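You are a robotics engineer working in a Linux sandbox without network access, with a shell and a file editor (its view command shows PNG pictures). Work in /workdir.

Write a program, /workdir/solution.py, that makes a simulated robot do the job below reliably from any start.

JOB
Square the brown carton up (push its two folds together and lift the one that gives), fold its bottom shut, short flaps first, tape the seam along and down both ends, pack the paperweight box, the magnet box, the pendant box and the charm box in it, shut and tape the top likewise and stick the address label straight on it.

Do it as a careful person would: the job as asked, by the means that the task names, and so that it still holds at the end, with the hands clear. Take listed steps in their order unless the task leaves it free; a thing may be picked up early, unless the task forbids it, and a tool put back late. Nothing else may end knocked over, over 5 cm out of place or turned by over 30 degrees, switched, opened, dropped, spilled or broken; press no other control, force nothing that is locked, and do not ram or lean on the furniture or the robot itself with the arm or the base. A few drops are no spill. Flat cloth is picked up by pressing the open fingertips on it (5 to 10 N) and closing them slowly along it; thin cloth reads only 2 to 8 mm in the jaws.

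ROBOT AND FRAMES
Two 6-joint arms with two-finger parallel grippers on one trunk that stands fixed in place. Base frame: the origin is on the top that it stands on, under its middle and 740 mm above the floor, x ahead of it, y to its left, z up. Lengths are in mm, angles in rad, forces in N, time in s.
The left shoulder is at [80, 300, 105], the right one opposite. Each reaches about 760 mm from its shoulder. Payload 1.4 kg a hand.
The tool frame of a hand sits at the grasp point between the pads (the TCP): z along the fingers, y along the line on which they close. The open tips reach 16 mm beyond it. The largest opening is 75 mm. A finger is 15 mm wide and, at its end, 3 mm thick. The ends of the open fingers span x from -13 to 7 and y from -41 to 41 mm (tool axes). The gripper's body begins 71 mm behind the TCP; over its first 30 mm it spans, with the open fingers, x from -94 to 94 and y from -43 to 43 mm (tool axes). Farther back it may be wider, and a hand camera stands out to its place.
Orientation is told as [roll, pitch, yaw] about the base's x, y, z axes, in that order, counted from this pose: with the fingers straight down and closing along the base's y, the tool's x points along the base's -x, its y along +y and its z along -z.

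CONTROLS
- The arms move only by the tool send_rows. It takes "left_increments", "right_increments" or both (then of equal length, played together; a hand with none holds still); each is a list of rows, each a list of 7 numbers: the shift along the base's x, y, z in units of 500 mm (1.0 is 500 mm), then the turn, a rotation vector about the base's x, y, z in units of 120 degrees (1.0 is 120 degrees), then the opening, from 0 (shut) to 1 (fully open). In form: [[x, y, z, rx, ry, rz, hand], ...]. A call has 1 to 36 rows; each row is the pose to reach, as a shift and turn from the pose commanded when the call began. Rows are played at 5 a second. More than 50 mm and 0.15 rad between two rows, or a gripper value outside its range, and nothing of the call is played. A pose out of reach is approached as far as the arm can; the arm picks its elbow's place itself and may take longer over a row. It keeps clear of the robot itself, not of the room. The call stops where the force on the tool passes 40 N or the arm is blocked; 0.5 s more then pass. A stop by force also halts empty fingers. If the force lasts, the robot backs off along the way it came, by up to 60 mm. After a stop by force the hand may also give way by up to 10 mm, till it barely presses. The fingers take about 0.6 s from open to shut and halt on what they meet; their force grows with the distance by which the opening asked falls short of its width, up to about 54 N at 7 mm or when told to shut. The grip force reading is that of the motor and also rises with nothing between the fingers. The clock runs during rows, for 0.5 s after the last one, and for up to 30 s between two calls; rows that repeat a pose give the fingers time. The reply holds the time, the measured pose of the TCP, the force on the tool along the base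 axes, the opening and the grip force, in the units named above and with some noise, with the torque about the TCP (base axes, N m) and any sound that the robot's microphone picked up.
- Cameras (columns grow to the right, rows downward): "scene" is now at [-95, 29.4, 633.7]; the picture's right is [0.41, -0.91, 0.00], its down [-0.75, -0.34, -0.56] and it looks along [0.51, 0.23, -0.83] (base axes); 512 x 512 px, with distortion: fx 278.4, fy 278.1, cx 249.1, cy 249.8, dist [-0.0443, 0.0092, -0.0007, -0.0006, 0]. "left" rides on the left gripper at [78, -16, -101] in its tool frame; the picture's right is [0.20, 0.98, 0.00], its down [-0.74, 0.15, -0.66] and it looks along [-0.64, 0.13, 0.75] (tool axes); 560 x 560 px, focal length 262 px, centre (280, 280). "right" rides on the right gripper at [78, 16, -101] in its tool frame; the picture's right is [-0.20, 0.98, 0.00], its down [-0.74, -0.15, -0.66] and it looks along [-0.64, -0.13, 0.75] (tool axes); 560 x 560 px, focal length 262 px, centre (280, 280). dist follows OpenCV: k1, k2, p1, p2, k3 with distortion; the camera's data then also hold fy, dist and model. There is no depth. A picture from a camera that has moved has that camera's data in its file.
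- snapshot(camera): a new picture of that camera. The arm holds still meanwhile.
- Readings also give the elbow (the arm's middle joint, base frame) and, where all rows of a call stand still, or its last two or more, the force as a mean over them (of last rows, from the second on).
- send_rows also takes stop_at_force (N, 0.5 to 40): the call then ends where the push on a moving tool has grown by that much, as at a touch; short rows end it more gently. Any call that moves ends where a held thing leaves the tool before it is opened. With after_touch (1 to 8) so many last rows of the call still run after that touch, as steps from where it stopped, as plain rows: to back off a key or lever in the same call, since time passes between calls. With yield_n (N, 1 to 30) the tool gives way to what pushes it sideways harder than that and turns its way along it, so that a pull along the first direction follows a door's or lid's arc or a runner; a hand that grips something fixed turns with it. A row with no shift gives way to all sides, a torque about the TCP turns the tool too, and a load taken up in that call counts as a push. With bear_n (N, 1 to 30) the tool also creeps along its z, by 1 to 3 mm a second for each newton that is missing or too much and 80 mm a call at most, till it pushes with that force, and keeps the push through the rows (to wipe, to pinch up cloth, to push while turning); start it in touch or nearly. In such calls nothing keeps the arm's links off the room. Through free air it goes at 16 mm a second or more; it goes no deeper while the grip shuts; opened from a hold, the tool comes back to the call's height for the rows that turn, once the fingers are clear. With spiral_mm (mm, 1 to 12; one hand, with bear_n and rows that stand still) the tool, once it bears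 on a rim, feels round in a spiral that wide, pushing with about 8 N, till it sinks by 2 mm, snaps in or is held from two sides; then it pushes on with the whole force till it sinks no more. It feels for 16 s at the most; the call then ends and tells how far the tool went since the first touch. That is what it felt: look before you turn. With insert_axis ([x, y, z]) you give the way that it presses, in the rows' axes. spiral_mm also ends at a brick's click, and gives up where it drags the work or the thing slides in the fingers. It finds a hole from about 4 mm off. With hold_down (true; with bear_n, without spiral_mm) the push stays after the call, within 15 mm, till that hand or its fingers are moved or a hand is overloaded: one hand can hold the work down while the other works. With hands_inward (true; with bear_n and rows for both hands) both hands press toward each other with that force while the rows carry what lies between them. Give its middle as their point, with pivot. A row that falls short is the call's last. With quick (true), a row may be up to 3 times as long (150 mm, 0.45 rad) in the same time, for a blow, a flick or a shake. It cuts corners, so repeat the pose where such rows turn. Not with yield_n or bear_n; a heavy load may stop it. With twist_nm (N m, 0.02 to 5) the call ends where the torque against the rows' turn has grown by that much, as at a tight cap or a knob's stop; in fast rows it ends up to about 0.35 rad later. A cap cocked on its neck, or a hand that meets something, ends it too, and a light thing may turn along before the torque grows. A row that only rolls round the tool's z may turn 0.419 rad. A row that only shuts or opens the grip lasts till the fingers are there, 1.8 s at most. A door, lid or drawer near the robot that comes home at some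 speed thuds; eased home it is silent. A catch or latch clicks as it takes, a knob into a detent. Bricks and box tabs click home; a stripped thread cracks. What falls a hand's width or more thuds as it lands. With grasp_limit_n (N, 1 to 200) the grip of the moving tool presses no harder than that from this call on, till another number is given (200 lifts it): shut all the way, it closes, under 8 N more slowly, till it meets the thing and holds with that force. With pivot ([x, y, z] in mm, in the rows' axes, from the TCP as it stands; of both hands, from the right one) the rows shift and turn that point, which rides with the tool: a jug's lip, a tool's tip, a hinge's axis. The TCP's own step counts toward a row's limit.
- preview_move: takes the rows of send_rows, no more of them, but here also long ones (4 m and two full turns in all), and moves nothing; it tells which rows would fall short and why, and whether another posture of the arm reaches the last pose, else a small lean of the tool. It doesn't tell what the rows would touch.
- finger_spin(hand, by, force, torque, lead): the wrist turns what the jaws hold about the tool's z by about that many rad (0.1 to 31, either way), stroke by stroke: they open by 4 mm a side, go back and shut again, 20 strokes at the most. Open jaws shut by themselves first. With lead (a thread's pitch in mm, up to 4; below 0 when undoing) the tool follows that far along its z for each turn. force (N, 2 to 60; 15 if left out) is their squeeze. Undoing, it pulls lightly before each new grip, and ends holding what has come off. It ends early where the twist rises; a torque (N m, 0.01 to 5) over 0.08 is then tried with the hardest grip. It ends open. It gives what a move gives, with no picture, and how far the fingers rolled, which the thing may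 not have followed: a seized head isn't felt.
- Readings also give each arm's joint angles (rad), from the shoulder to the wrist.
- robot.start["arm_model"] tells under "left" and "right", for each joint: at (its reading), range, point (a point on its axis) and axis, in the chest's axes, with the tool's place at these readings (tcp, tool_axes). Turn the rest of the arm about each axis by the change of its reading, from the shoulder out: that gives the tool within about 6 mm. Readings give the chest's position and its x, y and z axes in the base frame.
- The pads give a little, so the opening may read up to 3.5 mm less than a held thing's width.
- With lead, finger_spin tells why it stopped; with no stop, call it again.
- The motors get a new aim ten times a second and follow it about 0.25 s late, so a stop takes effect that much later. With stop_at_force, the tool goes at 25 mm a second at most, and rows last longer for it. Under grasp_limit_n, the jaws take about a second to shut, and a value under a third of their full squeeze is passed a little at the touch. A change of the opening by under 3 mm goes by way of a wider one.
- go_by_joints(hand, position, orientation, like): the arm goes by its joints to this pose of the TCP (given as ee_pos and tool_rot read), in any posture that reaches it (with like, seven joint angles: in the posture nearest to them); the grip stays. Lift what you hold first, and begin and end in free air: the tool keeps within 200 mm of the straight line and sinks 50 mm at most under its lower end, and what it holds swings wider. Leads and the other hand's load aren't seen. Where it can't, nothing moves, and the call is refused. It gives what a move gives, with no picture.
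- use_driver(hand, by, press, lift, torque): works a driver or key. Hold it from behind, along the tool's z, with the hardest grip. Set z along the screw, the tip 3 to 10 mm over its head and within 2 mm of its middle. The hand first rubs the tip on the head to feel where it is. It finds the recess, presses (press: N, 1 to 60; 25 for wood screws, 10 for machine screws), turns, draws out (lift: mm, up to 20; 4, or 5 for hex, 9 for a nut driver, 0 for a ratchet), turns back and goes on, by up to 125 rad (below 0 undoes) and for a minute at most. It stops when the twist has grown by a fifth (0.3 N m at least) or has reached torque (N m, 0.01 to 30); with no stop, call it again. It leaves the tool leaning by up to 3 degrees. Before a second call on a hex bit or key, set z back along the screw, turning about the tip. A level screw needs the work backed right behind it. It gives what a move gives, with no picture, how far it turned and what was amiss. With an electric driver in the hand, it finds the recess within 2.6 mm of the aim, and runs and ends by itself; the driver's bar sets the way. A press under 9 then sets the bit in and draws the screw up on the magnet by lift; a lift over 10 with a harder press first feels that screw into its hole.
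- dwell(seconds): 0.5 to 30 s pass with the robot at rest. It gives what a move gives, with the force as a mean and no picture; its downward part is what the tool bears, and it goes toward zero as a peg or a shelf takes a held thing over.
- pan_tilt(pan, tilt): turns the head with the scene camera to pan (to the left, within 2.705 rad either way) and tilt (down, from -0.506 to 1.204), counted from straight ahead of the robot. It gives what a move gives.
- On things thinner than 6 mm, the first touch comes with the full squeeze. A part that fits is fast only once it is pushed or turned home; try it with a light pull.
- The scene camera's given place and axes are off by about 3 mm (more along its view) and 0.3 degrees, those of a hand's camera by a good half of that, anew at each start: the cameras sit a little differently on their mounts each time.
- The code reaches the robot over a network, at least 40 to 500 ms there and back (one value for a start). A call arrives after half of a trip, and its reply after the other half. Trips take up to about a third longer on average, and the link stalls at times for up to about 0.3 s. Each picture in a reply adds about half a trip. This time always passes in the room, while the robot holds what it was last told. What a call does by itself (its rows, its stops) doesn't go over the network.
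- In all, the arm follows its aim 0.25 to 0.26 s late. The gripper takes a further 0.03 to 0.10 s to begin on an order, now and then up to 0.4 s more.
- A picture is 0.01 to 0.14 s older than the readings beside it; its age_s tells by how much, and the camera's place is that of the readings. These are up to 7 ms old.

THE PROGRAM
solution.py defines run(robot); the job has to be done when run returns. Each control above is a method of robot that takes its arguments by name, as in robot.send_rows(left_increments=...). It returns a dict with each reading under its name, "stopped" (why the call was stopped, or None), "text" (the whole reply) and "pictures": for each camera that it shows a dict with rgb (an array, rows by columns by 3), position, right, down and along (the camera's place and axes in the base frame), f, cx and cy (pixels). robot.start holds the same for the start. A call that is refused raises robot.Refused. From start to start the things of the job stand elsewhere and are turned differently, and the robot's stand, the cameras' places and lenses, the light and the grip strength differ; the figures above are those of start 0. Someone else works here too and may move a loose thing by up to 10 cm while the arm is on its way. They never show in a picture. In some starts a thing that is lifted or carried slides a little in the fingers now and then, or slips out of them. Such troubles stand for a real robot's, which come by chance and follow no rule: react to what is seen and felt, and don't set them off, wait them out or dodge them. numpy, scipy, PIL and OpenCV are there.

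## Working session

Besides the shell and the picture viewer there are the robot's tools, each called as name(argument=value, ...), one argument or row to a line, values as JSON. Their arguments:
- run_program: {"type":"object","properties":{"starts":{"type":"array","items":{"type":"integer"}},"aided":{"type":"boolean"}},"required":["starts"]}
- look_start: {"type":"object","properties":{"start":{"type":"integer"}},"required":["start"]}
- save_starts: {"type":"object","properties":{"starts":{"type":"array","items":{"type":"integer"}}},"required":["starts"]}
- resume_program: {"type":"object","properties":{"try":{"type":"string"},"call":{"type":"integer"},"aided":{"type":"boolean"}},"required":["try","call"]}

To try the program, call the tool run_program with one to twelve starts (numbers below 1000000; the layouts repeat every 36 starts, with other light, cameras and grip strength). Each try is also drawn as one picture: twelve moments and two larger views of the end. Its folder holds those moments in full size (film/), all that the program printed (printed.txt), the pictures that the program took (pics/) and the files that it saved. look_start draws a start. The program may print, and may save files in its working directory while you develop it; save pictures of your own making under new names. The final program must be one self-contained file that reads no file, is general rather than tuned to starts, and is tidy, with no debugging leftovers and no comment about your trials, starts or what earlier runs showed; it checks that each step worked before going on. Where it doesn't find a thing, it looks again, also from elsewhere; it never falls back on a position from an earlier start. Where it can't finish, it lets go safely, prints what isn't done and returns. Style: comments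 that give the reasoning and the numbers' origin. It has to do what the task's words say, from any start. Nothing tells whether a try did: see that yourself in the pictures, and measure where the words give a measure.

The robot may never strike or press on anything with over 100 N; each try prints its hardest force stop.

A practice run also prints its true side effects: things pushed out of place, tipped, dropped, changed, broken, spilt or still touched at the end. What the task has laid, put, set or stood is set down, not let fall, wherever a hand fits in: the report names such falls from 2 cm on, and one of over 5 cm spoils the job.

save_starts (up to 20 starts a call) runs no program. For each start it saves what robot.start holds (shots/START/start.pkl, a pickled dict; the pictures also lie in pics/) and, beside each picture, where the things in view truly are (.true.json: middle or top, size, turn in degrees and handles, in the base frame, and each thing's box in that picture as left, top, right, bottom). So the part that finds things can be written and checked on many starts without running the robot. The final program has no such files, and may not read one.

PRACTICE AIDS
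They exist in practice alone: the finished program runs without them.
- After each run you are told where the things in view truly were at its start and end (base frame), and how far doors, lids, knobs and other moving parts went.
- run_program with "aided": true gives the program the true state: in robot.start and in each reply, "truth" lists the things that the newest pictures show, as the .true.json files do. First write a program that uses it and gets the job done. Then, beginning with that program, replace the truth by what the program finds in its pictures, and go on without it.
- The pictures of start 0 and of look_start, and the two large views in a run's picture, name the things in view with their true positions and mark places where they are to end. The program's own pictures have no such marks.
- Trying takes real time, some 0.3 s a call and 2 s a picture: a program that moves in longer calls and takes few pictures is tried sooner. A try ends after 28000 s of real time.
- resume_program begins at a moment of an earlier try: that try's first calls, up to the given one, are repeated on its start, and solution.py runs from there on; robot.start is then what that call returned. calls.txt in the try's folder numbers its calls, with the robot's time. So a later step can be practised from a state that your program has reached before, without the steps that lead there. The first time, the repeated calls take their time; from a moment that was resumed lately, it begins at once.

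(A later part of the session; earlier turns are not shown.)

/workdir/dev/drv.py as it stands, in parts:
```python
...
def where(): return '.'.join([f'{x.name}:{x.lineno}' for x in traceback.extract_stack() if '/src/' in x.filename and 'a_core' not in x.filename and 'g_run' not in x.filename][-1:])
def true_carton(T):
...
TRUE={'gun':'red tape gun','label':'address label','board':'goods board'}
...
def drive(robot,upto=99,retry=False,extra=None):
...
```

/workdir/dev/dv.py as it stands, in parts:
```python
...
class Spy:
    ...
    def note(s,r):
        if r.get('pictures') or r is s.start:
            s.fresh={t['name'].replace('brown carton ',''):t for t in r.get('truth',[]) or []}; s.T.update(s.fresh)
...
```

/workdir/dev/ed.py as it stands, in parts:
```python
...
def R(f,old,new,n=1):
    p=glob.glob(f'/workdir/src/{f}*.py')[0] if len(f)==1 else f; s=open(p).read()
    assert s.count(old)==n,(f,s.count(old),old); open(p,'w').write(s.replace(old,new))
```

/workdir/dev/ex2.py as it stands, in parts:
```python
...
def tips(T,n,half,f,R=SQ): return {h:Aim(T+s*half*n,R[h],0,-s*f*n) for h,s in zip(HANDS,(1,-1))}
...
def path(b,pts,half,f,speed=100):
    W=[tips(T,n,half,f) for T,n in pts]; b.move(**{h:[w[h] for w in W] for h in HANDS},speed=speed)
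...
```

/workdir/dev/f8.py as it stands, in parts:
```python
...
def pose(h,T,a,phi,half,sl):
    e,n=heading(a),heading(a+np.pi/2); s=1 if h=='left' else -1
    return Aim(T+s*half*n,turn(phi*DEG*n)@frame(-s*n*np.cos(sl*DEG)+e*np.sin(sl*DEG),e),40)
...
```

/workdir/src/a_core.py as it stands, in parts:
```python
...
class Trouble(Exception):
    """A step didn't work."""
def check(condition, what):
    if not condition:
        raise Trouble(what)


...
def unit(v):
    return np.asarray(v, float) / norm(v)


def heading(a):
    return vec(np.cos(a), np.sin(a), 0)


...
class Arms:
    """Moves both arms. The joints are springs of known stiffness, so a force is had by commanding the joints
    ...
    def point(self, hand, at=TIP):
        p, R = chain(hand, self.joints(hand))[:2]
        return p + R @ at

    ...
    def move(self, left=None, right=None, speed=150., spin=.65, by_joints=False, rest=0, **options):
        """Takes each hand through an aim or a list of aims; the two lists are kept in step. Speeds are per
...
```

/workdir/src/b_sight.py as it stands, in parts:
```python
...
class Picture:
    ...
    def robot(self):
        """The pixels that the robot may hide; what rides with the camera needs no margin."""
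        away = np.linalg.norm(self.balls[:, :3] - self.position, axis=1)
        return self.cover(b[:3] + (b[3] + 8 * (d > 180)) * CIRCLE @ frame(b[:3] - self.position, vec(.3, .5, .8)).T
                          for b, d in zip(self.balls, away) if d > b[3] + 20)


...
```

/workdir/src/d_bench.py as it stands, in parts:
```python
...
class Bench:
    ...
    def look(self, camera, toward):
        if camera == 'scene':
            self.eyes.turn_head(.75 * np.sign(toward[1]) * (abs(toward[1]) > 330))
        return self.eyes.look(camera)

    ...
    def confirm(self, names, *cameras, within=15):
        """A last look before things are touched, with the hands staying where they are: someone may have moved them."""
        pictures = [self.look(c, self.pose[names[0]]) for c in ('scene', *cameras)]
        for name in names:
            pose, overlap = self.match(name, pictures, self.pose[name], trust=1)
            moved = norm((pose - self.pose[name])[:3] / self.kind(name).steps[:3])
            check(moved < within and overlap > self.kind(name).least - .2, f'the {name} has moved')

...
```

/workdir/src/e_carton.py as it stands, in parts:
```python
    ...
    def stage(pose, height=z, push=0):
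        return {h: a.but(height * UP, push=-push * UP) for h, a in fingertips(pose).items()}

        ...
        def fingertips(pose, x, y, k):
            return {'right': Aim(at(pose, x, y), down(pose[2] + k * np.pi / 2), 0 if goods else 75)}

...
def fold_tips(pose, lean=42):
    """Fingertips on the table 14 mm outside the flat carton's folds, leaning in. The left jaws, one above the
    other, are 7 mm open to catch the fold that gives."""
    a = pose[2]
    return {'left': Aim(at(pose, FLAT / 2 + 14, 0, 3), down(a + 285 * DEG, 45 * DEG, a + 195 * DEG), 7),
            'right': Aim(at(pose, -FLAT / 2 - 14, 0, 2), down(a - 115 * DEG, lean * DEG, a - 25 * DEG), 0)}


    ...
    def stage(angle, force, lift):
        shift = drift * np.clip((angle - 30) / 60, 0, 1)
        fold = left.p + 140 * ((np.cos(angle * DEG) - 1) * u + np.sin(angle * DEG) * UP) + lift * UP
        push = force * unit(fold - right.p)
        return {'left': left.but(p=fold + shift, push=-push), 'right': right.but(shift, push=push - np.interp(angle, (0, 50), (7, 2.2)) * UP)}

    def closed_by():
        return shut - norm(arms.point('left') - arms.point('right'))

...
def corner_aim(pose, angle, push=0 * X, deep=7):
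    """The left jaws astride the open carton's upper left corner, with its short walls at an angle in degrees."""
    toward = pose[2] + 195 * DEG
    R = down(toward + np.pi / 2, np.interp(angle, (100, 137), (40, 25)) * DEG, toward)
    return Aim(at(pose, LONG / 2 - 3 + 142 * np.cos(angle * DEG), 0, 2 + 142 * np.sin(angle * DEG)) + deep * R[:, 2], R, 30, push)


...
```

```bash
cd /workdir && cat src/f_tools.py
```

```text
# ---------------------------------------------------------------- picking up and putting down

def pick_up(bench, hand, name, grip, widths, squeeze):
    """Grips a thing from above at the aim grip(pose) and lifts it. It is looked at from close by at the last
    moment, since it may have been moved."""
    arms = bench.arms
    for _ in range(4):
        before = bench.pose[name].copy()
        aim = grip(before)
        arms.travel(**{hand: aim.but(100 * UP + 35 * aim.R[:, 0])})      # the camera looks to the tool's -x
        if norm((bench.see(name, hand) - before)[:3] * vec(1, 1, 100)) < 25:
            break
    aim = grip(bench.pose[name])
    arms.travel(**{hand: aim.but(75 * UP)})
    extra = arms.settle(LEVEL, **{hand: aim.but(50 * UP)})[hand]
    bench.confirm([name], hand, within=12)
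    arms.move(**{hand: aim.but(extra)}, speed=70)
    miss = aim.p - arms.point(hand)
    check(abs(miss[2]) < 12, f'a finger has landed on the {name}')
    arms.move(**{hand: aim.but(extra + miss)}, rest=1)
    arms.grip(hand, 0, grasp_limit_n=squeeze)
    check(widths[0] < arms.gap(hand) < widths[1], f'the {name} is not in the jaws')
    bench.carrying = hand, name, bench.pose[name], aim.but(gap=0)
    bench.forget(name)


def gun_grip(pose):
    """The handle is gripped at its front end, next to the gun's centre of weight, with the tool's x to the roller."""
    return Aim(at(pose, *GUN_GRIP[:2], 12), down(pose[2] + np.pi), 60)


def gun_in_tool(points, slip=np.zeros(4)):
    """Points of the gun in the tool frame; slip is its shift in the jaws and its turn about their closing line."""
    return (points - GUN_GRIP) * vec(1, -1, -1) @ turn(slip[3] * Y).T + slip[:3]


GUN_BALLS = np.array([(77 + 26 * np.cos(t), -26 + 26 * np.sin(t), 0, 33) for t in np.arange(8) * np.pi / 4]
                     + [(x, y, z, 16) for x, y in ((181, 32), (168, 5)) for z in (-12, 12)]
                     + [(145, 10, 0, 30), (-30, 0, 0, 16), (-65, 0, 0, 16), (-100, 0, 0, 16)])


def take_gun(bench):
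    arms = bench.arms
    pick_up(bench, 'left', 'gun', gun_grip, (13, 27), NO_LIMIT)
    bench.home.setdefault('gun', bench.carrying[2])
    arms.load['left'], arms.held['left'] = (4.5, vec(45, 0, 0)), GUN_BALLS
    arms.move(left=bench.carrying[3].but(110 * UP))


def gun_slip(bench):
    """How the gun sits in the jaws, from its red parts as the left hand's camera and the head's see them."""
    p, R = chain('left', bench.arms.joints('left'))[:2]
    slip, overlap = fit(bench.look_at_load('left', 'left', 'scene'), 'red', lambda slip: [p + gun_in_tool(part, slip) @ R.T for part in GUN_RED],
                        np.zeros(4), (1, .3, 1, .012), cells=(4, 2))
    check(overlap > .5, 'the gun is not in the hand')
    return slip


def put_gun(bench, pose):
    arms, aim = bench.arms, gun_grip(pose).but(gap=0)
    slip = gun_slip(bench)
    aim = aim.but(R=aim.R @ turn(-slip[3] * Y), at=TIP + slip[:3])
    arms.travel(left=aim.but(100 * UP))
    extra = arms.settle(LEVEL, left=aim.but(20 * UP))['left']
    arms.move(left=aim.but(extra - 2 * UP), speed=50)
    bench.release()
    arms.move(left=aim.but(extra), rest=1)
    arms.grip('left', 60)
    bench.note('gun', pose)
    arms.move(left=aim.but(100 * UP, gap=60))
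    bench.see('gun', 'left')


def make_room(bench):
    """The carton needs the middle of the table. The board is slid toward the right edge, and a gun that lies there
    is laid aside to the left; both go back at the end."""
    arms, (front, right, left) = bench.arms, bench.eyes.table
    if arms.blocks['board'].floor()[:, 1].max() > -300:
        slide_board(bench, vec(min(320, front - 70), max(right + 70, -450)))     # its middle stays 70 mm from the edges
    if arms.blocks['gun'].floor()[:, 1].min() < 200:
        def cost(pose):
            body = gun_shape(pose, [GUN_ROLL, slab((125, -35), 0, 58, 56, 2, 56)])       # the handle may overhang
            edge = (vec(front, left) - np.vstack(body)[:, :2].max(0)).min()
            room = bench.room(Block(gun_bulk(pose), pose[2]), 'gun')
            return 10 * max(18 - min(edge, room), 0) ** 2 + max(480 - pose[1], 0)

        places = sorted((vec(x, y, a * DEG) for x in range(200, 341, 20) for y in range(260, 521, 10) for a in (170, 180, 190, 200)), key=cost)
        place = min(places[:20], key=lambda pose: cost(pose) + arms.crowding({'left': gun_grip(pose)}, touching=('gun',)))
        take_gun(bench)
        put_gun(bench, place)


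# ---------------------------------------------------------------- taping

def hold_shut(bench):
    """The right fingers land on the two half-open long flaps, and close in on the seam as they press them flat.
    They stand over the far half of the seam, turned to keep the arm off the gun's way."""
    arms = bench.arms
    top, a, e, n = bench.box()

    def aim(height, gap, yaw, force):
        return Aim(top + 60 * e + height * UP, down(a + yaw * DEG, 36 * DEG), gap, -force * UP, vec(7, 0, 16))

    arms.travel(right=aim(70, 75, 30, 0))
    extra = arms.settle(LEVEL, right=aim(58, 75, 30, 0))['right']
    arms.move(right=[aim(*step).but(extra) for step in ((35, 75, 30, 3), (15, 60, 40, 8), (0, 52, 50, 16))], speed=60, rest=1)
    check(abs(arms.point('right', arms.aim['right'].at)[2] - top[2]) < 11, 'the flaps are not held down')
    bench.expect_flaps(90, 90)
    check(min(bench.see('carton')[3:5]) > 70 * DEG, 'a long flap stands open')
    return arms.aim['right']


def let_go_of_top(bench):
    aim, n = bench.arms.aim['right'].but(push=0 * X), bench.box()[3]
    bench.arms.move(right=[aim.but(30 * UP), aim.but(70 * UP - 130 * n)])


def roll_tape(bench):
    """Rolls the tape up the near wall, along the seam and down the far wall, and cuts it there. The roller's place
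    is told along the seam and above the top; the gun's pitch is the angle of its handle over the seam's far end."""
    arms = bench.arms
    hold = hold_shut(bench)
    top, a, e, n = bench.box()
    roller, wall = gun_in_tool(GUN_ROLLER), (LONG + CARD) / 2 + ROLLER_RADIUS

    def gun(x, z, pitch, push=0 * X):
        return Aim(top + x * e + z * UP, frame(-n, -np.cos(pitch * DEG) * e - np.sin(pitch * DEG) * UP), 0, push, roller)

    def where():
        d = arms.point('left', roller) - top
        return d @ e, d[2]

    # The tape's loose end takes hold from 5 N on, and the roll is heard as it unwinds.
    arms.travel(left=gun(-wall - 35, 40, 95))
    roller = gun_in_tool(GUN_ROLLER, gun_slip(bench))
    arms.settle(left=gun(-wall - 24, -58, 100))
    for force in (6.5, 8.5):
        arms.heard()
        arms.move(left=gun(-wall, -58, 100, force * e), right=hold.but(push=hold.push - .4 * force * e), speed=50, rest=2)
        near = where()[0]
        check(abs(near + wall) < 20, 'the roller has missed the near wall')
        arms.move(left=gun(near, -6, 100, force * e), speed=40)
        if 'rip' in arms.heard():
            break
        arms.move(left=[gun(near - 24, -10, 100), gun(near - 24, -58, 100)], right=hold, speed=80)
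    else:
        raise Trouble('the tape does not take hold')

    # The roller climbs on against the wall till it comes over the edge; pushed down before, it would shove the carton.
    # It lands 15 mm from the edge, since the tape bridges only short hops.
    for z in range(0, 49, 8):
        arms.move(left=gun(near, z, 100, 4.5 * e + 2 * UP), speed=50)
        if where()[0] > near + 22:
            break
    x, z = where()
    check(x > near + 15, 'the roller has not come over the edge')
    arms.move(left=gun(near + 26, min(z, 15), 100, -7 * UP), right=hold, speed=50)
    level = where()[1]
    check(level > -2, 'the roller is not on the top')
    arms.move(left=gun(near + 60, level, 92, e - 8 * UP), speed=40)

    # The tape now holds the flaps, and the right hand moves behind the roller.
    let_go_of_top(bench)
    arms.move(left=[gun(-30, level, 70, e - 8 * UP), gun(48, level, 55, e - 8 * UP)], speed=60)
    hold = Aim(top - 55 * e - 25 * n, down(a + 75 * DEG, 30 * DEG), 30, -12 * UP)
    arms.move(right=[hold.but(50 * UP - 100 * n, push=0 * X), hold.but(30 * UP, push=0 * X)], by_joints=True)
    arms.move(right=hold, speed=60)
    arms.move(left=gun(98, level, 50, -8 * UP), speed=50)
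    check('rip' in arms.heard(), 'no tape has come off along the seam')

    # Round the far edge in the air, then pressed to the wall from just under the edge on.
    arms.move(left=[gun(98, level + 10, 50), gun(wall + 14, level + 8, 45), gun(wall + 14, -12, 35), gun(wall + 14, -32, 33)], speed=60)
    z = where()[1]
    check(z < -12, 'the roller has not come round the far edge')
    arms.move(left=gun(wall - 2, z, 30, -7 * e), right=hold.but(push=-15 * UP + 3 * e), speed=50, rest=2)
    far = where()[0]
    arms.move(left=[gun(far, -82, 28, -7 * e), gun(far, -67, 44, -7 * e)], speed=40)

    # From a pitch of 51 degrees on the blade is on the tape. The roller comes up a little, or the roll would bear
    # on the carton's edge instead.
    for z, pitch, force in ((-62, 52, 7), (-58, 56, 8), (-53, 60, 9), (-48, 65, 10), (-56, 50, 10)):
        arms.heard()
        arms.move(left=gun(far, z, pitch, -force * e), speed=40, rest=1)
        if 'snap' in arms.sounds:
            break
    arms.move(left=gun(far, z, 45), right=hold)
    arms.heard()
    arms.move(left=[gun(far + 25, z, 45), gun(far + 25, 50, 60)])
    let_go_of_top(bench)
    check('rip' not in arms.heard(), 'the tape is not cut')


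def tape_shows(picture, line, across):
    """Whether there is tape all along a line of points. It is 48 mm wide, and redder than the card beside it by
    0.1 or, where it gleams, lighter."""
    log = picture.sample(picture.log, line[:, None] + vec(-44, -38, -10, 10, 38, 44)[:, None] * across)
    over = np.median(log[:, 2:4], 1) - np.median(log[:, [0, 1, 4, 5]], 1)
    return np.maximum(over[:, 0] - over[:, 1], over[:, 0] / 2).min() > .04


def seam_is_taped(bench):
    top, _, e, n = bench.box()
    return tape_shows(bench.look('scene', top), top + np.arange(-84, 85, 21)[:, None] * e, n)


def inspect_tape(bench):
    """The head sees the seam and the near wall; the hand that gets farthest round looks at the far wall."""
    arms = bench.arms
    check(min(bench.see('carton')[3:5]) > 70 * DEG, 'the tape does not hold the flaps')
    top, _, e, n = bench.box()
    near, far = (top + s * (LONG + CARD) / 2 * e - vec(22, 30, 38)[:, None] * UP for s in (-1, 1))
    check(seam_is_taped(bench), 'the seam is not taped')
    check(tape_shows(bench.look('scene', top), near, n), 'the tape does not go down the near end')
    hand, aim = max(((h, aim) for h in HANDS for _, aim in bench.eyes.viewpoints(h, far[1], 40, arms.chance)),
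                    key=lambda view: unit(view[1].p - far[1]) @ e)
    arms.travel(**{hand: aim})
    picture = bench.eyes.look(hand)
    arms.travel(**PARK)
    check(tape_shows(picture, far, n), 'the tape does not go down the far end')


def tape(bench):
    take_gun(bench)
    roll_tape(bench)
    put_gun(bench, bench.carrying[2])
    inspect_tape(bench)


# ---------------------------------------------------------------- packing

GOOD_GRIP = 14      # mm of a good between the fingers: the hand's camera rests on a flap with the tips 42 mm up


def slot_aim(pose, side, x, y, z, gap=0):
    """The right hand in the carton, its jaws along the seam and its camera out over the long flap on one side."""
    return Aim(at(pose, x, side * y, z), down(pose[2] - side * np.pi / 2), gap)


def packing_pose(bench):
    """The heading at which the right wrist can turn to both sides of the carton, and both hands fold its short flaps."""
    return min((vec(x, bench.work_y(), a * DEG) for x in (280, 295) for a in range(50, 76, 5)), key=lambda pose: bench.arms.crowding(
        *({'right': slot_aim(pose, side, x, 40, z)} for side in (1, -1) for x, z in ((50, 40), (-30, 85), (0, 150))),
        short_flaps(bench, pose, 0), short_flaps(bench, pose, (130, 172)), touching=('carton',), alone=True))


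def pack_one(bench, name):
    """Two goods go along each long wall, as far toward the far end as the gripper's body allows. That leaves
    the near end free for overbending its short flap."""
    arms = bench.arms
    side, (x0, x1) = 1 - 2 * (len(bench.packed) // 2), ((30, 50), (-30, -12))[len(bench.packed) % 2]

    def grips(pose):
        return [Aim(at(pose, z=pose[3] + 40 - GOOD_GRIP) - 8 * heading(a), down(a), 75) for a in pose[2] + np.arange(4) * np.pi / 2]

    def grip(pose):
        return min(grips(pose), key=lambda aim: 10 * abs(reach('right', aim)[0][5]) + arms.crowding(
            {'right': aim}, {'right': aim.but(100 * UP + 35 * aim.R[:, 0])}, touching=(name, 'board')))

    pose = bench.see('carton')
    pick_up(bench, 'right', name, grip, (46, 60), 22)       # the full squeeze would crack a box
    arms.held['right'] = np.array([(x - 8, y, 36 - GOOD_GRIP, 22) for x in (-13, 13) for y in (-13, 13)], float)
    arms.move(right=bench.carrying[3].but(90 * UP))
    arms.travel(right=slot_aim(pose, side, x0 / 2, 30, 225))
    arms.move(right=[slot_aim(pose, side, x0 / 2, 34, 160), slot_aim(pose, side, x0, 40, 110)], speed=100)
    arms.move(right=[slot_aim(pose, side, x0, 46, 85), slot_aim(pose, side, x1, 45, 54), slot_aim(pose, side, x1, 45, 38)], speed=60, rest=1)
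    check(arms.point('right')[2] < 62, f'the {name} does not go down into the carton')
    arms.grip('right', 62)
    bench.release()
    bench.packed.append(name)
    arms.move(right=[slot_aim(pose, side, x1, 44, 90, 62), slot_aim(pose, side, x1 / 2, 38, 150, 50),
                     slot_aim(pose, side, 0, 30, 205, 50)], speed=100)


def pack(bench):
    if not bench.packed:
        swing(bench, packing_pose(bench))
    bench.arms.travel(left=PARK['left'])
    for name in GOODS:
        if name not in bench.packed:
            pack_one(bench, name)
    bench.arms.travel(right=PARK['right'])
    bench.arms.grip('right', 50, grasp_limit_n=NO_LIMIT)
    bench.see('carton')


# ---------------------------------------------------------------- the label

def label_grip(pose, side, z, pitch, gap, x=47, y=18):
    """The jaws, one above the other, reach 20 mm over a side of the label's free end, with their straight flank
    toward the rest of it. The fingers point down by pitch degrees."""
    along = np.cos(pitch * DEG) * heading(pose[2] + side * np.pi / 2) - np.sin(pitch * DEG) * UP
    return Aim(at(pose, x, -side * y, z), frame(along, -heading(pose[2])), gap)


def over_carton(bench, side, z, gap=0, x=45):
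    """The left hand holding the label z mm over the middle of the carton's top, along the seam. The fingers are as
    level as the elbow's range allows."""
    top, a, _, _ = bench.box()
    pose = *top[:2], a + np.pi * (side > 0)
    pitch = next((p for p in (3, 9) if reach('left', label_grip(pose, side, top[2] + 22, p, 0, 85, 15))[1] > .03), 15)
    return label_grip(pose, side, top[2] + z, pitch, gap, x, 15)


def hanging_label(bench, side):
    """Where the head's camera sees the label that hangs from the left hand. From the pinched corner it droops by
    about 0.25 rad along its length, and by the pose's last number across."""
    top, a, _, _ = bench.box()
    z = bench.arms.point('left')[2]

    def shape(pose):
        return [np.array([at(pose, x * np.cos(.25), y * np.cos(pose[3]), z + (x - 47) * np.sin(.25) - (side * y + 22) * np.sin(pose[3]))
                          for x in (-LABEL_LENGTH / 2, LABEL_LENGTH / 2) for y in (-LABEL_WIDTH / 2, LABEL_WIDTH / 2)])]

    pose, overlap = fit(bench.look_at_load('left', 'scene'), 'white', shape, vec(*top[:2], a + np.pi * (side > 0), .25), (1, 1, .02, .04))
    check(overlap > .6, 'the label is not in the hand')
    return pose


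def take_label(bench):
    """Pinches the label from whichever side suits the arm, lifts it off the feeder and brings it over the carton."""
    arms = bench.arms

    def cost(side, pitch):
        grip = label_grip(bench.pose['label'], side, FEEDER_TOP + 2, pitch, 30)
        aims = (grip, grip.but(-15 * grip.R[:, 0]), grip.but(-15 * grip.R[:, 0] + 50 * UP).back(45), grip.but(100 * UP),
                over_carton(bench, side, 22))
        return pitch + arms.crowding(*({'left': aim} for aim in aims), touching=('label', 'carton'), alone=True)

    for _ in range(3):
        before = bench.pose['label'].copy()
        side, pitch = min(((s, p) for s in (1, -1) for p in (22, 30, 38, 14)), key=lambda option: cost(*option))
        arms.travel(right=PARK['right'], left=label_grip(before, side, FEEDER_TOP + 2, pitch, 30, 62).back(45).but(50 * UP))
        pose = bench.see('label', 'left').copy()
        if norm((pose - before) * vec(1, 1, 100)) < 20:
            break
    grip = label_grip(pose, side, FEEDER_TOP + 2, pitch, 30)
    extra = arms.settle(left=grip.but(15 * heading(pose[2])).back(40))['left']
    arms.move(left=grip.but(15 * heading(pose[2]) + extra * UP), speed=60)
    arms.settle(left=grip.but(extra * UP), speed=50)
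    arms.grip('left', 0)
    homeward = -heading(bearing('left', grip.p))
    arms.move(left=[arms.aim['left'].but(shift) for shift in (25 * UP, 90 * UP, 140 * UP + 40 * homeward)], speed=50)
    arms.held['left'] = np.array([(30, 0, 36, 40), (60, 0, 36, 50)], float)
    bench.carrying, bench.label_side = ('left', 'label', pose, grip.but(gap=0)), side
    arms.travel(left=over_carton(bench, side, 100))
    try:
        hanging_label(bench, side)
    except Trouble:
        bench.release()
        raise
    del bench.pose['label']         # its block stays, for the feeder


def label_press(bench, x, height=0):
    """The right fingers on the label, x mm from the middle away from the end by which it was held, or above that."""
    top, a, e, _ = bench.box()
    return Aim(top + bench.label_side * x * e + height * UP, down(a + np.pi / 2, 25 * DEG), 30, -7 * UP * (height == 0), vec(7, 0, 16))


def lay_label(bench):
    """Lines the label up by sight and lowers it. The right hand presses its far end on before the left lets go."""
    arms, side = bench.arms, bench.label_side
    top, a, _, _ = bench.box()
    aim = over_carton(bench, side, 55)
    arms.travel(right=PARK['right'], left=aim.but(45 * UP))
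    extra = arms.settle(left=aim)['left']
    bench.confirm(['carton'], within=12)
    pose = hanging_label(bench, side)
    straighten = turn(wrap(a - pose[2], np.pi) * UP)

    def straight(aim):
        return aim.but(p=top * LEVEL + straighten @ (aim.p + extra - at(pose)), R=straighten @ aim.R)

    arms.move(left=[straight(aim), straight(over_carton(bench, side, 26))], speed=40)
    arms.held['left'] = NO_BALLS
    arms.travel(right=label_press(bench, 35, 50))
    arms.move(right=label_press(bench, 35), speed=50, rest=3)
    arms.grip('left', 14)
    bench.release()
    arms.move(left=[straight(over_carton(bench, side, 22, 14, 85)), over_carton(bench, side, 100, 14, 85).back(20)], speed=40)
    arms.move(right=[label_press(bench, 35, 18), label_press(bench, 35, 50)])


def stick_label(bench):
    arms = bench.arms
    bench.see('carton')
    if 'label' in bench.pose:
        take_label(bench)
    if bench.carrying:
        lay_label(bench)
    arms.travel(left=PARK['left'], right=label_press(bench, 12, 50))
    for x in (12, -14, -40):
        arms.move(right=[label_press(bench, x, 18), label_press(bench, x)], speed=70, rest=2)
        arms.move(right=label_press(bench, x, 18))
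    arms.move(right=label_press(bench, -40, 70))
    arms.travel(**PARK)
    bench.see('carton')
    top, a, _, _ = bench.box()
    pose, overlap = fit([bench.look('scene', top)], 'white', lambda pose: label_shape(pose, BODY), vec(*top[:2], a), (1, 1, .02))
    check(overlap > .6 and abs(pose[2] - a) < 10 * DEG, 'the label is not straight on the carton')


# ---------------------------------------------------------------- tidying up

def shove_carton(bench):
    """Pushes the finished carton along the table, till the places of the board and the gun are free again."""
    arms = bench.arms
    homes = [Block(KINDS[name].bulk(pose), pose[2]) for name, pose in bench.home.items()
             if name != 'carton' and norm(pose[:2] - bench.pose[name][:2]) > 30]
    for attempt in range(3):
        pose = bench.see('carton').copy()

        def room(y):
            block = plain_block((pose[0], y), pose[2], LONG + CARD, SHORT + CARD, BODY)
            return min([bench.room(block, 'carton') + 15] + [home.gaps(block.floor()).min() for home in homes])

        if room(pose[1]) > 15:
            return
        shift = min(np.arange(-350., 351, 10), key=lambda d: abs(d) + 20 * max(35 - room(pose[1] + d), 0))
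        hand, s = HANDS[int(shift > 0)], np.sign(shift)
        push = Aim(at(pose, 0, -s * (SHORT + CARD) / 2, 55), down(pose[2] + s * np.pi / 2, 35 * DEG), 75)
        away = -s * heading(pose[2] + np.pi / 2)
        arms.travel(**{HANDS[hand == 'left']: PARK[HANDS[hand == 'left']], hand: push.but(25 * away + 70 * UP)})
        arms.move(**{hand: [push.but(20 * away), push]}, speed=80)
        arms.settle(LEVEL, **{hand: push.but(shift * Y)})
        arms.move(**{hand: [push.but(shift * Y + 20 * away), push.but(shift * Y + 40 * away + 90 * UP)]})
        bench.note('carton', pose + shift * np.eye(7)[1])


def tidy_up(bench):
    shove_carton(bench)
    if 'board' in bench.home:
        slide_board(bench, bench.home['board'])
    for _ in range(3):
        if norm((bench.see('gun') - bench.home['gun']) * vec(1, 1, 100)) > 25:
            take_gun(bench)
            put_gun(bench, bench.home['gun'])
    bench.arms.travel(**PARK)
```

```bash
cd /workdir && cat dev/ed.py && python - <<'E'
import sys; sys.path.insert(0,'dev')
from ed import R
R('e',"""    wide = 20 * bench.bent          # a fold that has given once stands up to 20 mm high, so the upper jaw is raised
    raised = wide / 2 * unit(UP - u)
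    tips['left'] = tips['left'].but(raised + wide / 3 * u, gap=7 + wide)
""","""    wide = 14 * bench.bent          # a fold that has given once stands up to 20 mm high, so the upper jaw is raised
    raised = wide / 2 * unit(UP - u)
    tips['left'] = tips['left'].but(raised + wide / 3 * u, gap=7 + wide)
""")
R('e',"""    tips = fold_tips(pose)
    arms.move(left=left.but(-raised, gap=7, push=-2 * UP), right=tips['right'].but(p=arms.point('right'), push=2 * u - 5 * UP), rest=1)
""","""    tips['right'] = fold_tips(pose)['right']
    arms.move(right=tips['right'].but(p=arms.point('right'), push=2 * u - 5 * UP), rest=1)
""")
R('e',"""    check(abs(shut - FLAT - 8) < 14, 'the folds""","""    check(abs(shut - FLAT - 8 + wide) < 14 + wide / 2, 'the folds""")
E
```

```text
"""tiny exact-replace helper: from ed import *; R(file, old, new)"""
import glob
def R(f,old,new,n=1):
    p=glob.glob(f'/workdir/src/{f}*.py')[0] if len(f)==1 else f; s=open(p).read()
    assert s.count(old)==n,(f,s.count(old),old); open(p,'w').write(s.replace(old,new))
```

resume_program(
  try="092_start110",
  call=119,
  aided=true,
)

```text
start 110: the program ran to its end; ended at 491 s after 175 calls; force stops 0; side effects: order goods was pushed out of place; picture: runs/103_start110/film.png
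truly, at the start (base frame, mm): paperweight box middle [362.0, -132.0, 28.0], turned 105.0 degrees; brown carton inside top [346.0, 175.0, 74.0], turned 94.0 degrees; magnet box middle [340.0, -35.0, 28.0], turned 97.0 degrees; pendant box middle [264.0, -154.0, 28.0], turned 100.0 degrees; charm box middle [242.0, -56.0, 28.0], turned 108.0 degrees; address label middle [319.0, 660.0, 75.0], turned 121.0 degrees; brown carton back bottom flap middle [378.0, 317.0, 11.0], turned to 0.0 degrees (shut 90.0, open 0.0); brown carton back wall middle [292.0, 312.0, 11.0], turned to 178.0 degrees (shut 90.0, open 0.0); brown carton front bottom flap middle [388.0, 178.0, 2.0], turned to 0.0 degrees (shut 90.0, open 0.0); brown carton left bottom flap middle [386.0, 147.0, 8.0], turned to 0.0 degrees (shut 90.0, open 0.0); brown carton left wall middle [303.0, 142.0, 8.0], turned to 2.0 degrees (shut 90.0, open 0.0); brown carton back top flap middle [206.0, 306.0, 11.0], turned to 0.0 degrees (shut 90.0, open 0.0); goods board middle [302.0, -94.0, 4.0], turned 102.0 degrees; brown carton front top flap middle [215.0, 166.0, 2.0], turned to 0.0 degrees (shut 90.0, open 0.0); brown carton left top flap middle [221.0, 136.0, 8.0], turned to 0.0 degrees (shut 90.0, open 0.0); red tape gun middle [224.0, 468.0, 29.0], turned -176.0 degrees
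truly, at the end (base frame, mm): paperweight box middle [383.0, -365.0, 28.0], turned 111.0 degrees; brown carton inside top [346.0, 73.0, 74.0], turned 92.0 degrees; magnet box middle [352.0, -269.0, 28.0], turned 103.0 degrees; pendant box middle [287.0, -395.0, 28.0], turned 106.0 degrees; charm box middle [257.0, -300.0, 28.0], turned 114.0 degrees; address label middle [319.0, 660.0, 75.0], turned 121.0 degrees; red tape gun middle [224.0, 468.0, 29.0], turned -176.0 degrees; goods board middle [320.0, -332.0, 4.0], turned 108.0 degrees; brown carton back wall middle [297.0, 210.0, 22.0], turned to 173.4 degrees (shut 90.0, open 0.0); label feeder middle [297.0, 647.0, 38.0], turned 121.0 degrees; brown carton back bottom flap middle [384.0, 213.0, 21.0], turned to 0.5 degrees (shut 90.0, open 0.0); brown carton right top flap middle [214.0, 239.0, 10.0], turned to 0.2 degrees (shut 90.0, open 0.0); brown carton back top flap middle [211.0, 208.0, 22.0], turned to 0.0 degrees (shut 90.0, open 0.0); brown carton front bottom flap middle [387.0, 74.0, 2.0], turned to 1.0 degrees (shut 90.0, open 0.0); brown carton front top flap middle [215.0, 69.0, 2.0], turned to 0.0 degrees (shut 90.0, open 0.0); brown carton left wall middle [302.0, 41.0, 14.0], turned to 6.6 degrees (shut 90.0, open 0.0)
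truly, parts that move: brown carton back bottom flap turns from 90 (shut) to 0 (open) degrees: 0 at the start, 0 to 0.6 on the way, 0.5 at the end; brown carton back wall turns from 90 (shut) to 0 (open) degrees: 178 at the start, 145.5 to 178 on the way, 173.4 at the end; brown carton front bottom flap turns from 90 (shut) to 0 (open) degrees: 0 at the start, 0 to 2.3 on the way, 1 at the end; brown carton left bottom flap turns from 90 (shut) to 0 (open) degrees: 0 at the start, -1.8 to 0 on the way, -0.9 at the end; brown carton left wall turns from 90 (shut) to 0 (open) degrees: 2 at the start, 2 to 34.5 on the way, 6.6 at the end; brown carton back top flap turns from 90 (shut) to 0 (open) degrees: 0 at the start, 0 to 0 on the way, 0 at the end; brown carton front top flap turns from 90 (shut) to 0 (open) degrees: 0 at the start, -0.1 to 0 on the way, 0 at the end; brown carton left top flap turns from 90 (shut) to 0 (open) degrees: 0 at the start, 0 to 0.5 on the way, 0.4 at the end
```

```bash
cd /workdir && grep -v "^[0-9]* [0-9]*s \(drag\|clear\)" runs/103_start110/log.txt | cut -c1-190 | tail -75
```

```text
   gun [224. 468.] [-176.] | [224.0, 468.0, 29.0] -176.0 tilt 0
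   label [322. 661.] [31.] | [319.0, 660.0, 75.0] 121.0 tilt 0
   paperweight box [ 383. -368.] 24.0 | [383.0, -365.0, 28.0] 111.0 tilt 0
   magnet box [ 351. -269.] 13.0 | [352.0, -269.0, 28.0] 103.0 tilt 0
   pendant box [ 287. -396.] 16.0 | [287.0, -395.0, 28.0] 106.0 tilt 0
   charm box [ 257. -300.] 28.0 | [257.0, -300.0, 28.0] 114.0 tilt 0
   board [ 319. -334.] [18.] | [320.0, -332.0, 4.0] 108.0 tilt 0
   carton [301. 116.] [91.] | [297. 133.  10.] a=-85 ez=[-100.   -9.    2.] th=4 
==== STEP 3 squaring the carton up
218 SEE lay_flat_carton:76 carton [301. 115.] [91.] ov 0.97 | true [298. 113.  11.] a=-87 ez=[-100.   -5.   -2.] th=6 
223 CONFIRM carton [301. 115.] [91.] ov 0.98 was [301. 115.] [91.]
230 SEE lay_flat_carton:76 carton [299. 113.] [92.] ov 0.98 | true [297. 113.  10.] a=-87 ez=[-100.   -5.    0.] th=4 
231 390s open_carton:113 L [294 296 65] off[3 -0 -3] 1d F[2 1 -0] g22
232 393s open_carton:113 R [305 -72 60] off[-2 -2 -2] 1d F[-1 -0 -0] g0
233 394s open_carton:114 L [293 297 31] off[2 1 3] 1d F[-0 1 2] g22 R [306 -72 25] off[-1 -2 3] 1d F[-0 0 2] g0
234 395s open_carton:114 L [289 295 29] off[-1 0 1] 1d F[0 0 -1] g22 R [305 -72 23] off[-2 -4 1] 1d F[-1 -1 1] g0
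235 CONFIRM carton [298. 113.] [92.] ov 0.98 was [299. 113.] [92.]
236 397s open_carton:116 L [293 298  9] off[3 3 1] 1d F[1 3 5] g21 R [305 -71  2] off[-2 -3 -0] 1d F[-2 -2 0] g0
237 400s open_carton:123 L [292 298  9] off[-0 0 0] 1d F[-2 -2 2] g21 R [299 -45 -2] off[-4 -14 -2] 3d F[-3 -6 1] g0
238 402s open_carton:125 R [303 -40 -2] off[4 5 -0] 1d F[3 4 2] g0
    TRUE 240 [295. 136.  15.] a=-87 ez=[-100.   -5.   -1.] th=9 
240 404s open_carton:142 L [289 288 17] off[-3 -10  8] 4d F[-2 9 2] g19 R [301 -37 -2] off[-2 3 1] 1d F[-2 -8 6] g0
  >> 241 stopped in row 2 (left hand): the held thing left the tool; the commanded pose is now the measured one
   STOP left from [ 29.  13. 130.  57.  50.  17.] to [ 29.  10. 127.  64.  50.  17.] 2 rows; now [ 30.   9. 127.  60.  48.  19.] read [-31.   9.   0. 127.  57.  41. -19.] F [-0.9 -0.2 -0.1] 
     clear {'table': 29.0, 'behind': 185.0, 'fixed': 202.0, 'self': 29.0, 'column': 124.0, 'gun': 31.0, 'label': 98.0, 'paperweight box': 613.0, 'magnet box': 515.0, 'pendant box': 634.0, 'c
   STOP right from [ 31.   8. 140.  -3. -27.  60.] to [ 31.   8. 140.  -5. -29.  61.] 2 rows; now [ 30.   8. 140.  -4. -26.  60.] read [ 30.   7.   0. 141.  -2.  66.  59.] F [-0.6  0.3  0.2]
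     clear {'table': -6.0, 'behind': 167.0, 'fixed': 132.0, 'self': 176.0, 'column': 148.0, 'gun': 441.0, 'label': 597.0, 'paperweight box': 174.0, 'magnet box': 78.0, 'pendant box': 177.0, 
FAILED square_up:191 open_carton:144 follow:308 move:304 play:345 check:27 Trouble: a move ended early (stopped in row 2 (left hand): the held thing left the tool; the commanded pose is now 
While squaring the carton up: a move ended early (stopped in row 2 (left hand): the held thing left the tool; the commanded pose is now the measured one).
244 410s  L [289 280 44] off[1 0 0] 0d F[-1 1 1] g22
245 411s  R [298 -34 -2] off[-0 0 0] 0d F[1 -0 0] g0
  >> 246 stopped in row 3 (left hand): the held thing left the tool; the commanded pose is now the measured one
   STOP left from [ 30.  10. 127.  60.  49.  19.] to [ 36.   9. 120.  74.  47.  27.] 3 rows; now [ 33.   9. 123.  68.  51.  23.] read [-33.   9.   0. 123.  65.  38. -24.] F [1.6 2.  0. ] T [
     clear {'table': 53.0, 'behind': 185.0, 'fixed': 202.0, 'self': 29.0, 'column': 128.0, 'gun': 39.0, 'label': 91.0, 'paperweight box': 620.0, 'magnet box': 523.0, 'pendant box': 642.0, 'c
249 417s  R [288 -57 30] off[-2 -1 -6] 1d F[-2 0 -2] g0
250 418s  R [280 -78 68] off[-1 0 -5] 1d F[-3 1 -3] g0
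251 420s  R [272 -101 106] off[-1 -0 -5] 1d F[-1 1 -2] g0
252 421s  L [287 286 98] off[-1 -0 -4] 1d F[-0 -2 -2] g21
253 423s  L [287 286 133] off[-1 -0 -4] 3d F[-0 -1 -1] g21
254 424s  L [287 286 168] off[-1 -0 -4] 15d F[-0 -1 -2] g21
255 427s  L [326 418 224] off[-4 -2 -6] 2d F[-1 1 -1] g21
256 430s  R [329 -418 228] off[-1 2 -2] 0d F[-2 2 -5] g0
REVIEW flat
   gun [224. 468.] [-176.] | [224.0, 468.0, 29.0] -176.0 tilt 0
   label [322. 661.] [31.] | [319.0, 660.0, 75.0] 121.0 tilt 0
   paperweight box [ 384. -368.] 25.0 | [383.0, -365.0, 28.0] 111.0 tilt 0
   magnet box [ 350. -270.] 14.0 | [352.0, -269.0, 28.0] 103.0 tilt 0
   pendant box [ 287. -396.] 16.0 | [287.0, -395.0, 28.0] 106.0 tilt 0
   charm box [ 257. -300.] 29.0 | [257.0, -300.0, 28.0] 114.0 tilt 0
   board [ 319. -334.] [18.] | [320.0, -332.0, 4.0] 108.0 tilt 0
   carton [296. 133.] [91.] | [294. 151.  10.] a=-86 ez=[-100.   -7.    4.] th=4 
==== STEP 3 squaring the carton up
263 SEE lay_flat_carton:76 carton [295. 133.] [91.] ov 0.98 | true [294. 132.   9.] a=-88 ez=[-100.   -4.    0.] th=4 
268 CONFIRM carton [296. 132.] [91.] ov 0.98 was [295. 133.] [91.]
275 SEE lay_flat_carton:76 carton [301. 135.] [91.] ov 0.98 | true [299. 135.  10.] a=-88 ez=[-100.   -3.    0.] th=4 
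276 462s open_carton:113 L [302 321 70] off[3 2 2] 1d F[-0 0 1] g21
277 465s open_carton:113 R [305 -49 61] off[1 -1 -1] 1d F[2 2 -0] g0
278 466s open_carton:114 L [298 319 29] off[0 1 1] 1d F[1 -0 2] g21 R [308 -48 26] off[3 0 4] 1d F[0 0 1] g0
279 467s open_carton:114 L [299 319 29] off[1 2 1] 1d F[-1 0 1] g21 R [304 -49 23] off[2 -1 1] 1d F[2 2 1] g0
280 CONFIRM carton [301. 135.] [91.] ov 0.98 was [301. 135.] [91.]
281 469s open_carton:116 L [300 321  9] off[2 4 2] 2d F[-1 1 5] g21 R [300 -52  3] off[-1 -3 1] 1d F[-1 -2 1] g0
282 472s open_carton:123 L [300 322 10] off[0 1 0] 1d F[-0 -0 3] g21 R [296 -31 -2] off[-3 -20 -2] 3d F[-1 -7 1] g0
283 474s open_carton:125 R [297 -32 -3] off[1 -1 -0] 1d F[1 -2 7] g0
FAILED square_up:191 open_carton:128 check:27 Trouble: the folds are not between the fingers
While squaring the carton up: the folds are not between the fingers.
284 475s  L [301 321 10] off[0 -1 1] 0d F[-0 0 -0] g21
285 477s  R [297 -32 -2] off[0 0 1] 0d F[0 0 -1] g0
286 478s  L [294 343 43] off[1 -3 -3] 1d F[0 -1 -2] g21
287 480s  R [286 -54 30] off[-2 -0 -5] 1d F[-0 0 -1] g0
288 481s  R [277 -74 68] off[-1 -0 -6] 1d F[0 1 -2] g0
289 483s  R [268 -94 107] off[-0 1 -6] 1d F[-0 2 -3] g0
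290 486s  L [328 421 227] off[-2 1 -3] 1d F[1 3 1] g21
291 488s  R [331 -419 229] off[1 1 -1] 1d F[-1 1 -2] g0
Not done: squaring the carton up; standing it bottom up; folding the short bottom flaps.
END [299. 141.  12.] a=-88 ez=[-100.   -3.   -1.] th=7 
```

```bash
cd /workdir && grep "open_carton:1[2-9]\|TRUE\|FAILED\|>>" runs/103_start110/log.txt | cut -c1-170 | head -42
```

```text
127 212s open_carton:123 L [285 291  4] off[-0 0 1] 1d F[-1 -1 3] g6 R [282 -58 -2] off[-4 -13 -2] 2d F[-3 -6 2] g0
128 214s open_carton:125 R [282 -59 -2] off[0 -1 -0] 1d F[2 -2 5] g0
129 216s open_carton:142 L [283 287  6] off[-2 -4 2] 1d F[1 6 -1] g5 R [282 -58 -1] off[-1 1 1] 1d F[0 -8 7] g0
130 217s open_carton:144 L [280 285 27] off[-5 -5 -2] 2d F[0 9 -0] g5 R [282 -57 -1] off[-0 2 1] 0d F[2 -9 5] g0
131 218s open_carton:144 L [277 283 30] off[-8 -7 1] 3d F[0 14 0] g5 R [282 -56 -0] off[-0 3 2] 0d F[-1 -12  6] g0
132 220s open_carton:147 L [275 264 80] off[-11 -8  1] 4d F[-0 11 1] g5 R [283 -55  2] off[0 4 4] 1d F[-2 -10 -1] g0
FAILED square_up:191 open_carton:149 Trouble: TEST the fold does not give
167 280s open_carton:123 L [299 290  9] off[-0 0 0] 1d F[-2 -0 3] g20 R [298 -63 -2] off[-3 -22 -2] 4d F[-1 -7 4] g0
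168 281s open_carton:125 R [298 -64 -2] off[0 -2 -0] 1d F[-0 -2 3] g0
FAILED square_up:191 open_carton:128 check:27 Trouble: the folds are not between the fingers
202 340s open_carton:123 L [294 294  9] off[0 0 0] 1d F[-1 -2 3] g20 R [300 -58 -2] off[-1 -22 -2] 4d F[-2 -8 4] g0
203 342s open_carton:125 R [300 -60 -2] off[0 -2 0] 1d F[1 -1 4] g0
FAILED square_up:191 open_carton:128 check:27 Trouble: the folds are not between the fingers
237 400s open_carton:123 L [292 298  9] off[-0 0 0] 1d F[-2 -2 2] g21 R [299 -45 -2] off[-4 -14 -2] 3d F[-3 -6 1] g0
238 402s open_carton:125 R [303 -40 -2] off[4 5 -0] 1d F[3 4 2] g0
    TRUE 240 [295. 136.  15.] a=-87 ez=[-100.   -5.   -1.] th=9 
240 404s open_carton:142 L [289 288 17] off[-3 -10  8] 4d F[-2 9 2] g19 R [301 -37 -2] off[-2 3 1] 1d F[-2 -8 6] g0
  >> 241 stopped in row 2 (left hand): the held thing left the tool; the commanded pose is now the measured one
FAILED square_up:191 open_carton:144 follow:308 move:304 play:345 check:27 Trouble: a move ended early (stopped in row 2 (left hand): the held thing left the tool; the co
  >> 246 stopped in row 3 (left hand): the held thing left the tool; the commanded pose is now the measured one
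282 472s open_carton:123 L [300 322 10] off[0 1 0] 1d F[-0 -0 3] g21 R [296 -31 -2] off[-3 -20 -2] 3d F[-1 -7 1] g0
283 474s open_carton:125 R [297 -32 -3] off[1 -1 -0] 1d F[1 -2 7] g0
FAILED square_up:191 open_carton:128 check:27 Trouble: the folds are not between the fingers
```

```bash
cd /workdir && python - <<'E'
import sys; sys.path.insert(0,'dev')
from ed import R
R('e',"""    wide = 14 * bench.bent          # a fold that has given once stands up to 20 mm high, so the upper jaw is raised
    raised = wide / 2 * unit(UP - u)
    tips['left'] = tips['left'].but(raised + wide / 3 * u, gap=7 + wide)
""","")
R('e',"max(left.p[2] - raised[2], right.p[2]) < 9","max(left.p[2], right.p[2]) < 9")
R('e',"right.but((36 + wide / 3) * u, push","right.but(36 * u, push")
R('e',"""    tips['right'] = fold_tips(pose)['right']
""","""    tips = fold_tips(pose)
""")
R('e',"abs(shut - FLAT - 8 + wide) < 14 + wide / 2,","abs(shut - FLAT - 8) < 14,")
R('e',"""    bench.maybe = [('flat', pose)] + [('tube', np.r_[middle[:2], pose[2], angle * DEG]) for angle in (25, 60)]
""","")
R('e',"""    def stage(angle, force, lift):
        shift = drift * np.clip((angle - 30) / 60, 0, 1)
        fold = left.p + 140 * ((np.cos(angle * DEG) - 1) * u + np.sin(angle * DEG) * UP) + lift * UP
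        push = force * unit(fold - right.p)
        return {'left': left.but(p=fold + shift, push=-push), 'right': right.but(shift, push=push - np.interp(angle, (0, 50), (7, 2.2)) * UP)}
""","""    def stage(angle, force, lift):
        shift = drift * np.clip((angle - 30) / 60, 0, 1)
        fold = left.but(140 * ((np.cos(angle * DEG) - 1) * u + np.sin(angle * DEG) * UP) + lift * UP)
        return folds_together(fold.but(shift), right.but(shift), angle, force)
""")
R('e',"""def open_carton(bench):""","""def folds_together(left, right, angle, force):
    \"\"\"The two aims, pushing toward each other. While the carton is flattish, the right finger also bears on the table,
    or it would ride up over its fold.\"\"\"
    push = force * unit(left.p - right.p)
    return {'left': left.but(push=-push), 'right': right.but(push=push - np.interp(angle, (0, 50), (7, 2.2)) * UP)}


def open_carton(bench):""")
R('e',"""    bench.bent |= closed_by() > 12
    check(closed_by() > 12, 'the fold does not give')
""","""    check(closed_by() > 12, 'the fold does not give')
    bench.form = 'tube'         # it won't lie flat again
    bench.note('carton', np.r_[(middle + drift)[:2], pose[2], np.pi / 2])
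""")
R('e',"""'the fold has slipped away')
    bench.form = 'tube'
    bench.note('carton', np.r_[(middle + drift)[:2], pose[2], np.pi / 2])
""","""'the fold has slipped away')
""")
R('e',"""    u, start = heading(pose[2]), min(pose[3] / DEG, 90)
""","""    u, start = heading(pose[2]), np.clip(pose[3] / DEG, 7, 90)
""")
R('e',"""    arms.move(left=[corner_aim(pose, angle, -np.interp(angle, (10, 70), (8, 3)) * u) for angle in np.linspace(start, 90, 5)],
              right=stop.but(8 * u, push=3 * u - 4 * UP), speed=60)
""","""    arms.follow(*(folds_together(corner_aim(pose, angle), stop.but(12 * u), angle, np.interp(angle, (30, 90), (14, 5)))
                  for angle in np.linspace(start, 90, 6)), speed=70)
""")
R('e',"""    bench.confirm(names, *([] if bench.bent and 'carton' in names else fingertips(way[0])))     # from close by it isn't flat
""","""    bench.confirm(names, *fingertips(way[0]))
""")
R('e',""" and abs(to_turn) < 6 * DEG and (attempt or not bench.bent):""",""" and abs(to_turn) < 6 * DEG:""")
R('e',"""    \"\"\"Slides the flat carton in front of the robot, with the fold that gives on the left. That also presses it
    flat again if an attempt to open it has failed.\"\"\"""","""    \"\"\"Slides the flat carton in front of the robot, with the fold that gives on the left.\"\"\"""")
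R('e',"""    if bench.form == 'flat' or abs(bench.pose['carton'][3] - np.pi / 2) > 22 * DEG:""","""    if abs(bench.pose['carton'][3] - np.pi / 2) > 22 * DEG:""")
R('e',"""np.pi / 2, 0, 0, 0, 0)), ('flat', np.r_[at((x, y, a), (FLAT - LONG) / 2)[:2], a])]""","""np.pi / 2, 0, 0, 0, 0))]""")
R('d',"""        self.bent = False                   # whether its creases have given once
""","")
R('d',"""            if form in ('flat', 'tube'):
                yield form, pose
""","""            if form == 'flat':
                yield form, pose
            elif form == 'tube':
                for slope in (10, 35, 60, 90):
                    yield form, np.r_[pose[:3], slope * DEG]
""")
R('d',"""            if self.form != 'tube' or 20 * DEG < pose[3] < 140 * DEG:       # any flatter, and it is pressed flat again
                fits.append((overlap, self.form, pose))
""","""            fits.append((overlap, self.form, pose))
""")
R('g',"""         ('laying the flat carton in front', lay_flat_carton),
""","""         ('laying the flat carton in front', lay_flat_carton),  #DEV
""")
E
sed -i "s/    if not hasattr(b,'bent'): b.bent=False\n//" dev/drv.py
cat > solution.py <<'E'
import sys; sys.path.insert(0,'/workdir/dev')
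from drv import *
import dv
def run(robot):
    chk=dv.check; n={}
    fol=Arms.follow
    def follow(s,*a,**k):
        if where().startswith('open_carton') and len(a)==3 and not n.get('f'): n['f']=1; raise Trouble('TEST at 30')
        fol(s,*a,**k)
    Arms.follow=follow
    def check(c,what):
        n[what]=n.get(what,0)+1
        if what in('the carton has slipped from the hands',) and n[what]==1: raise Trouble('TEST '+what)
        chk(c,what)
    dv.check=check
    mv=Arms.move
    def m(s,*a,**k):
        mv(s,*a,**k)
        if where().startswith(('raise_walls','set_creases')):
            b=BENCH[0]; b.eyes.look('scene'); print('    TRUE',s.robot.n,true_carton(s.robot.fresh))
    Arms.move=m
    drive(robot,upto=6,retry=True)
E
```

```text
(no output)
```

resume_program(
  try="092_start110",
  call=119,
  aided=true,
)

```text
start 110: the program ran to its end; ended at 420 s after 122 calls; force stops 0; side effects: order goods was pushed out of place; picture: runs/104_start110/film.png
truly, at the start (base frame, mm): paperweight box middle [362.0, -132.0, 28.0], turned 105.0 degrees; brown carton inside top [346.0, 175.0, 74.0], turned 94.0 degrees; magnet box middle [340.0, -35.0, 28.0], turned 97.0 degrees; pendant box middle [264.0, -154.0, 28.0], turned 100.0 degrees; charm box middle [242.0, -56.0, 28.0], turned 108.0 degrees; address label middle [319.0, 660.0, 75.0], turned 121.0 degrees; brown carton back bottom flap middle [378.0, 317.0, 11.0], turned to 0.0 degrees (shut 90.0, open 0.0); brown carton back wall middle [292.0, 312.0, 11.0], turned to 178.0 degrees (shut 90.0, open 0.0); brown carton front bottom flap middle [388.0, 178.0, 2.0], turned to 0.0 degrees (shut 90.0, open 0.0); brown carton left bottom flap middle [386.0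, 147.0, 8.0], turned to 0.0 degrees (shut 90.0, open 0.0); brown carton left wall middle [303.0, 142.0, 8.0], turned to 2.0 degrees (shut 90.0, open 0.0); brown carton back top flap middle [206.0, 306.0, 11.0], turned to 0.0 degrees (shut 90.0, open 0.0); goods board middle [302.0, -94.0, 4.0], turned 102.0 degrees; brown carton front top flap middle [215.0, 166.0, 2.0], turned to 0.0 degrees (shut 90.0, open 0.0); brown carton left top flap middle [221.0, 136.0, 8.0], turned to 0.0 degrees (shut 90.0, open 0.0); red tape gun middle [224.0, 468.0, 29.0], turned -176.0 degrees
truly, at the end (base frame, mm): brown carton middle [373.0, -34.0, 122.0], turned 84.0 degrees; paperweight box middle [383.0, -365.0, 28.0], turned 111.0 degrees; brown carton inside top [302.0, -26.0, 166.0], turned 84.0 degrees; magnet box middle [354.0, -272.0, 28.0], turned 106.0 degrees; pendant box middle [288.0, -394.0, 28.0], turned 105.0 degrees; charm box middle [258.0, -299.0, 28.0], turned 113.0 degrees; address label middle [319.0, 660.0, 75.0], turned 121.0 degrees; brown carton right bottom flap middle [308.0, 44.0, 160.0], turned to 103.8 degrees (shut 90.0, open 0.0); brown carton left bottom flap middle [296.0, -90.0, 160.0], turned to 103.0 degrees (shut 90.0, open 0.0); brown carton right wall middle [314.0, 78.0, 122.0], turned to 87.2 degrees (shut 90.0, open 0.0); brown carton left wall middle [290.0, -124.0, 122.0], turned to 87.2 degrees (shut 90.0, open 0.0); brown carton back bottom flap middle [232.0, -12.0, 208.0], turned to 0.5 degrees (shut 90.0, open 0.0); brown carton front bottom flap middle [373.0, -34.0, 208.0], turned to 0.0 degrees (shut 90.0, open 0.0); brown carton back wall middle [231.0, -12.0, 122.0], turned to 92.8 degrees (shut 90.0, open 0.0); brown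 carton back top flap middle [231.0, -12.0, 35.0], turned to 0.4 degrees (shut 90.0, open 0.0); goods board middle [321.0, -331.0, 4.0], turned 107.0 degrees
truly, parts that move: brown carton back bottom flap turns from 90 (shut) to 0 (open) degrees: 0 at the start, 0 to 0.5 on the way, 0.5 at the end; brown carton back wall turns from 90 (shut) to 0 (open) degrees: 178 at the start, 45 to 178 on the way, 92.8 at the end; brown carton front bottom flap turns from 90 (shut) to 0 (open) degrees: 0 at the start, 0 to 1.2 on the way, 0 at the end; brown carton left bottom flap turns from 90 (shut) to 0 (open) degrees: 0 at the start, 0 to 172 on the way, 103 at the end; brown carton left wall turns from 90 (shut) to 0 (open) degrees: 2 at the start, 2 to 135 on the way, 87.2 at the end; brown carton back top flap turns from 90 (shut) to 0 (open) degrees: 0 at the start, 0 to 0.4 on the way, 0.4 at the end; brown carton front top flap turns from 90 (shut) to 0 (open) degrees: 0 at the start, 0 to 0.3 on the way, 0.3 at the end; brown carton left top flap turns from 90 (shut) to 0 (open) degrees: 0 at the start, 0 to 8.2 on the way, 1.2 at the end
```

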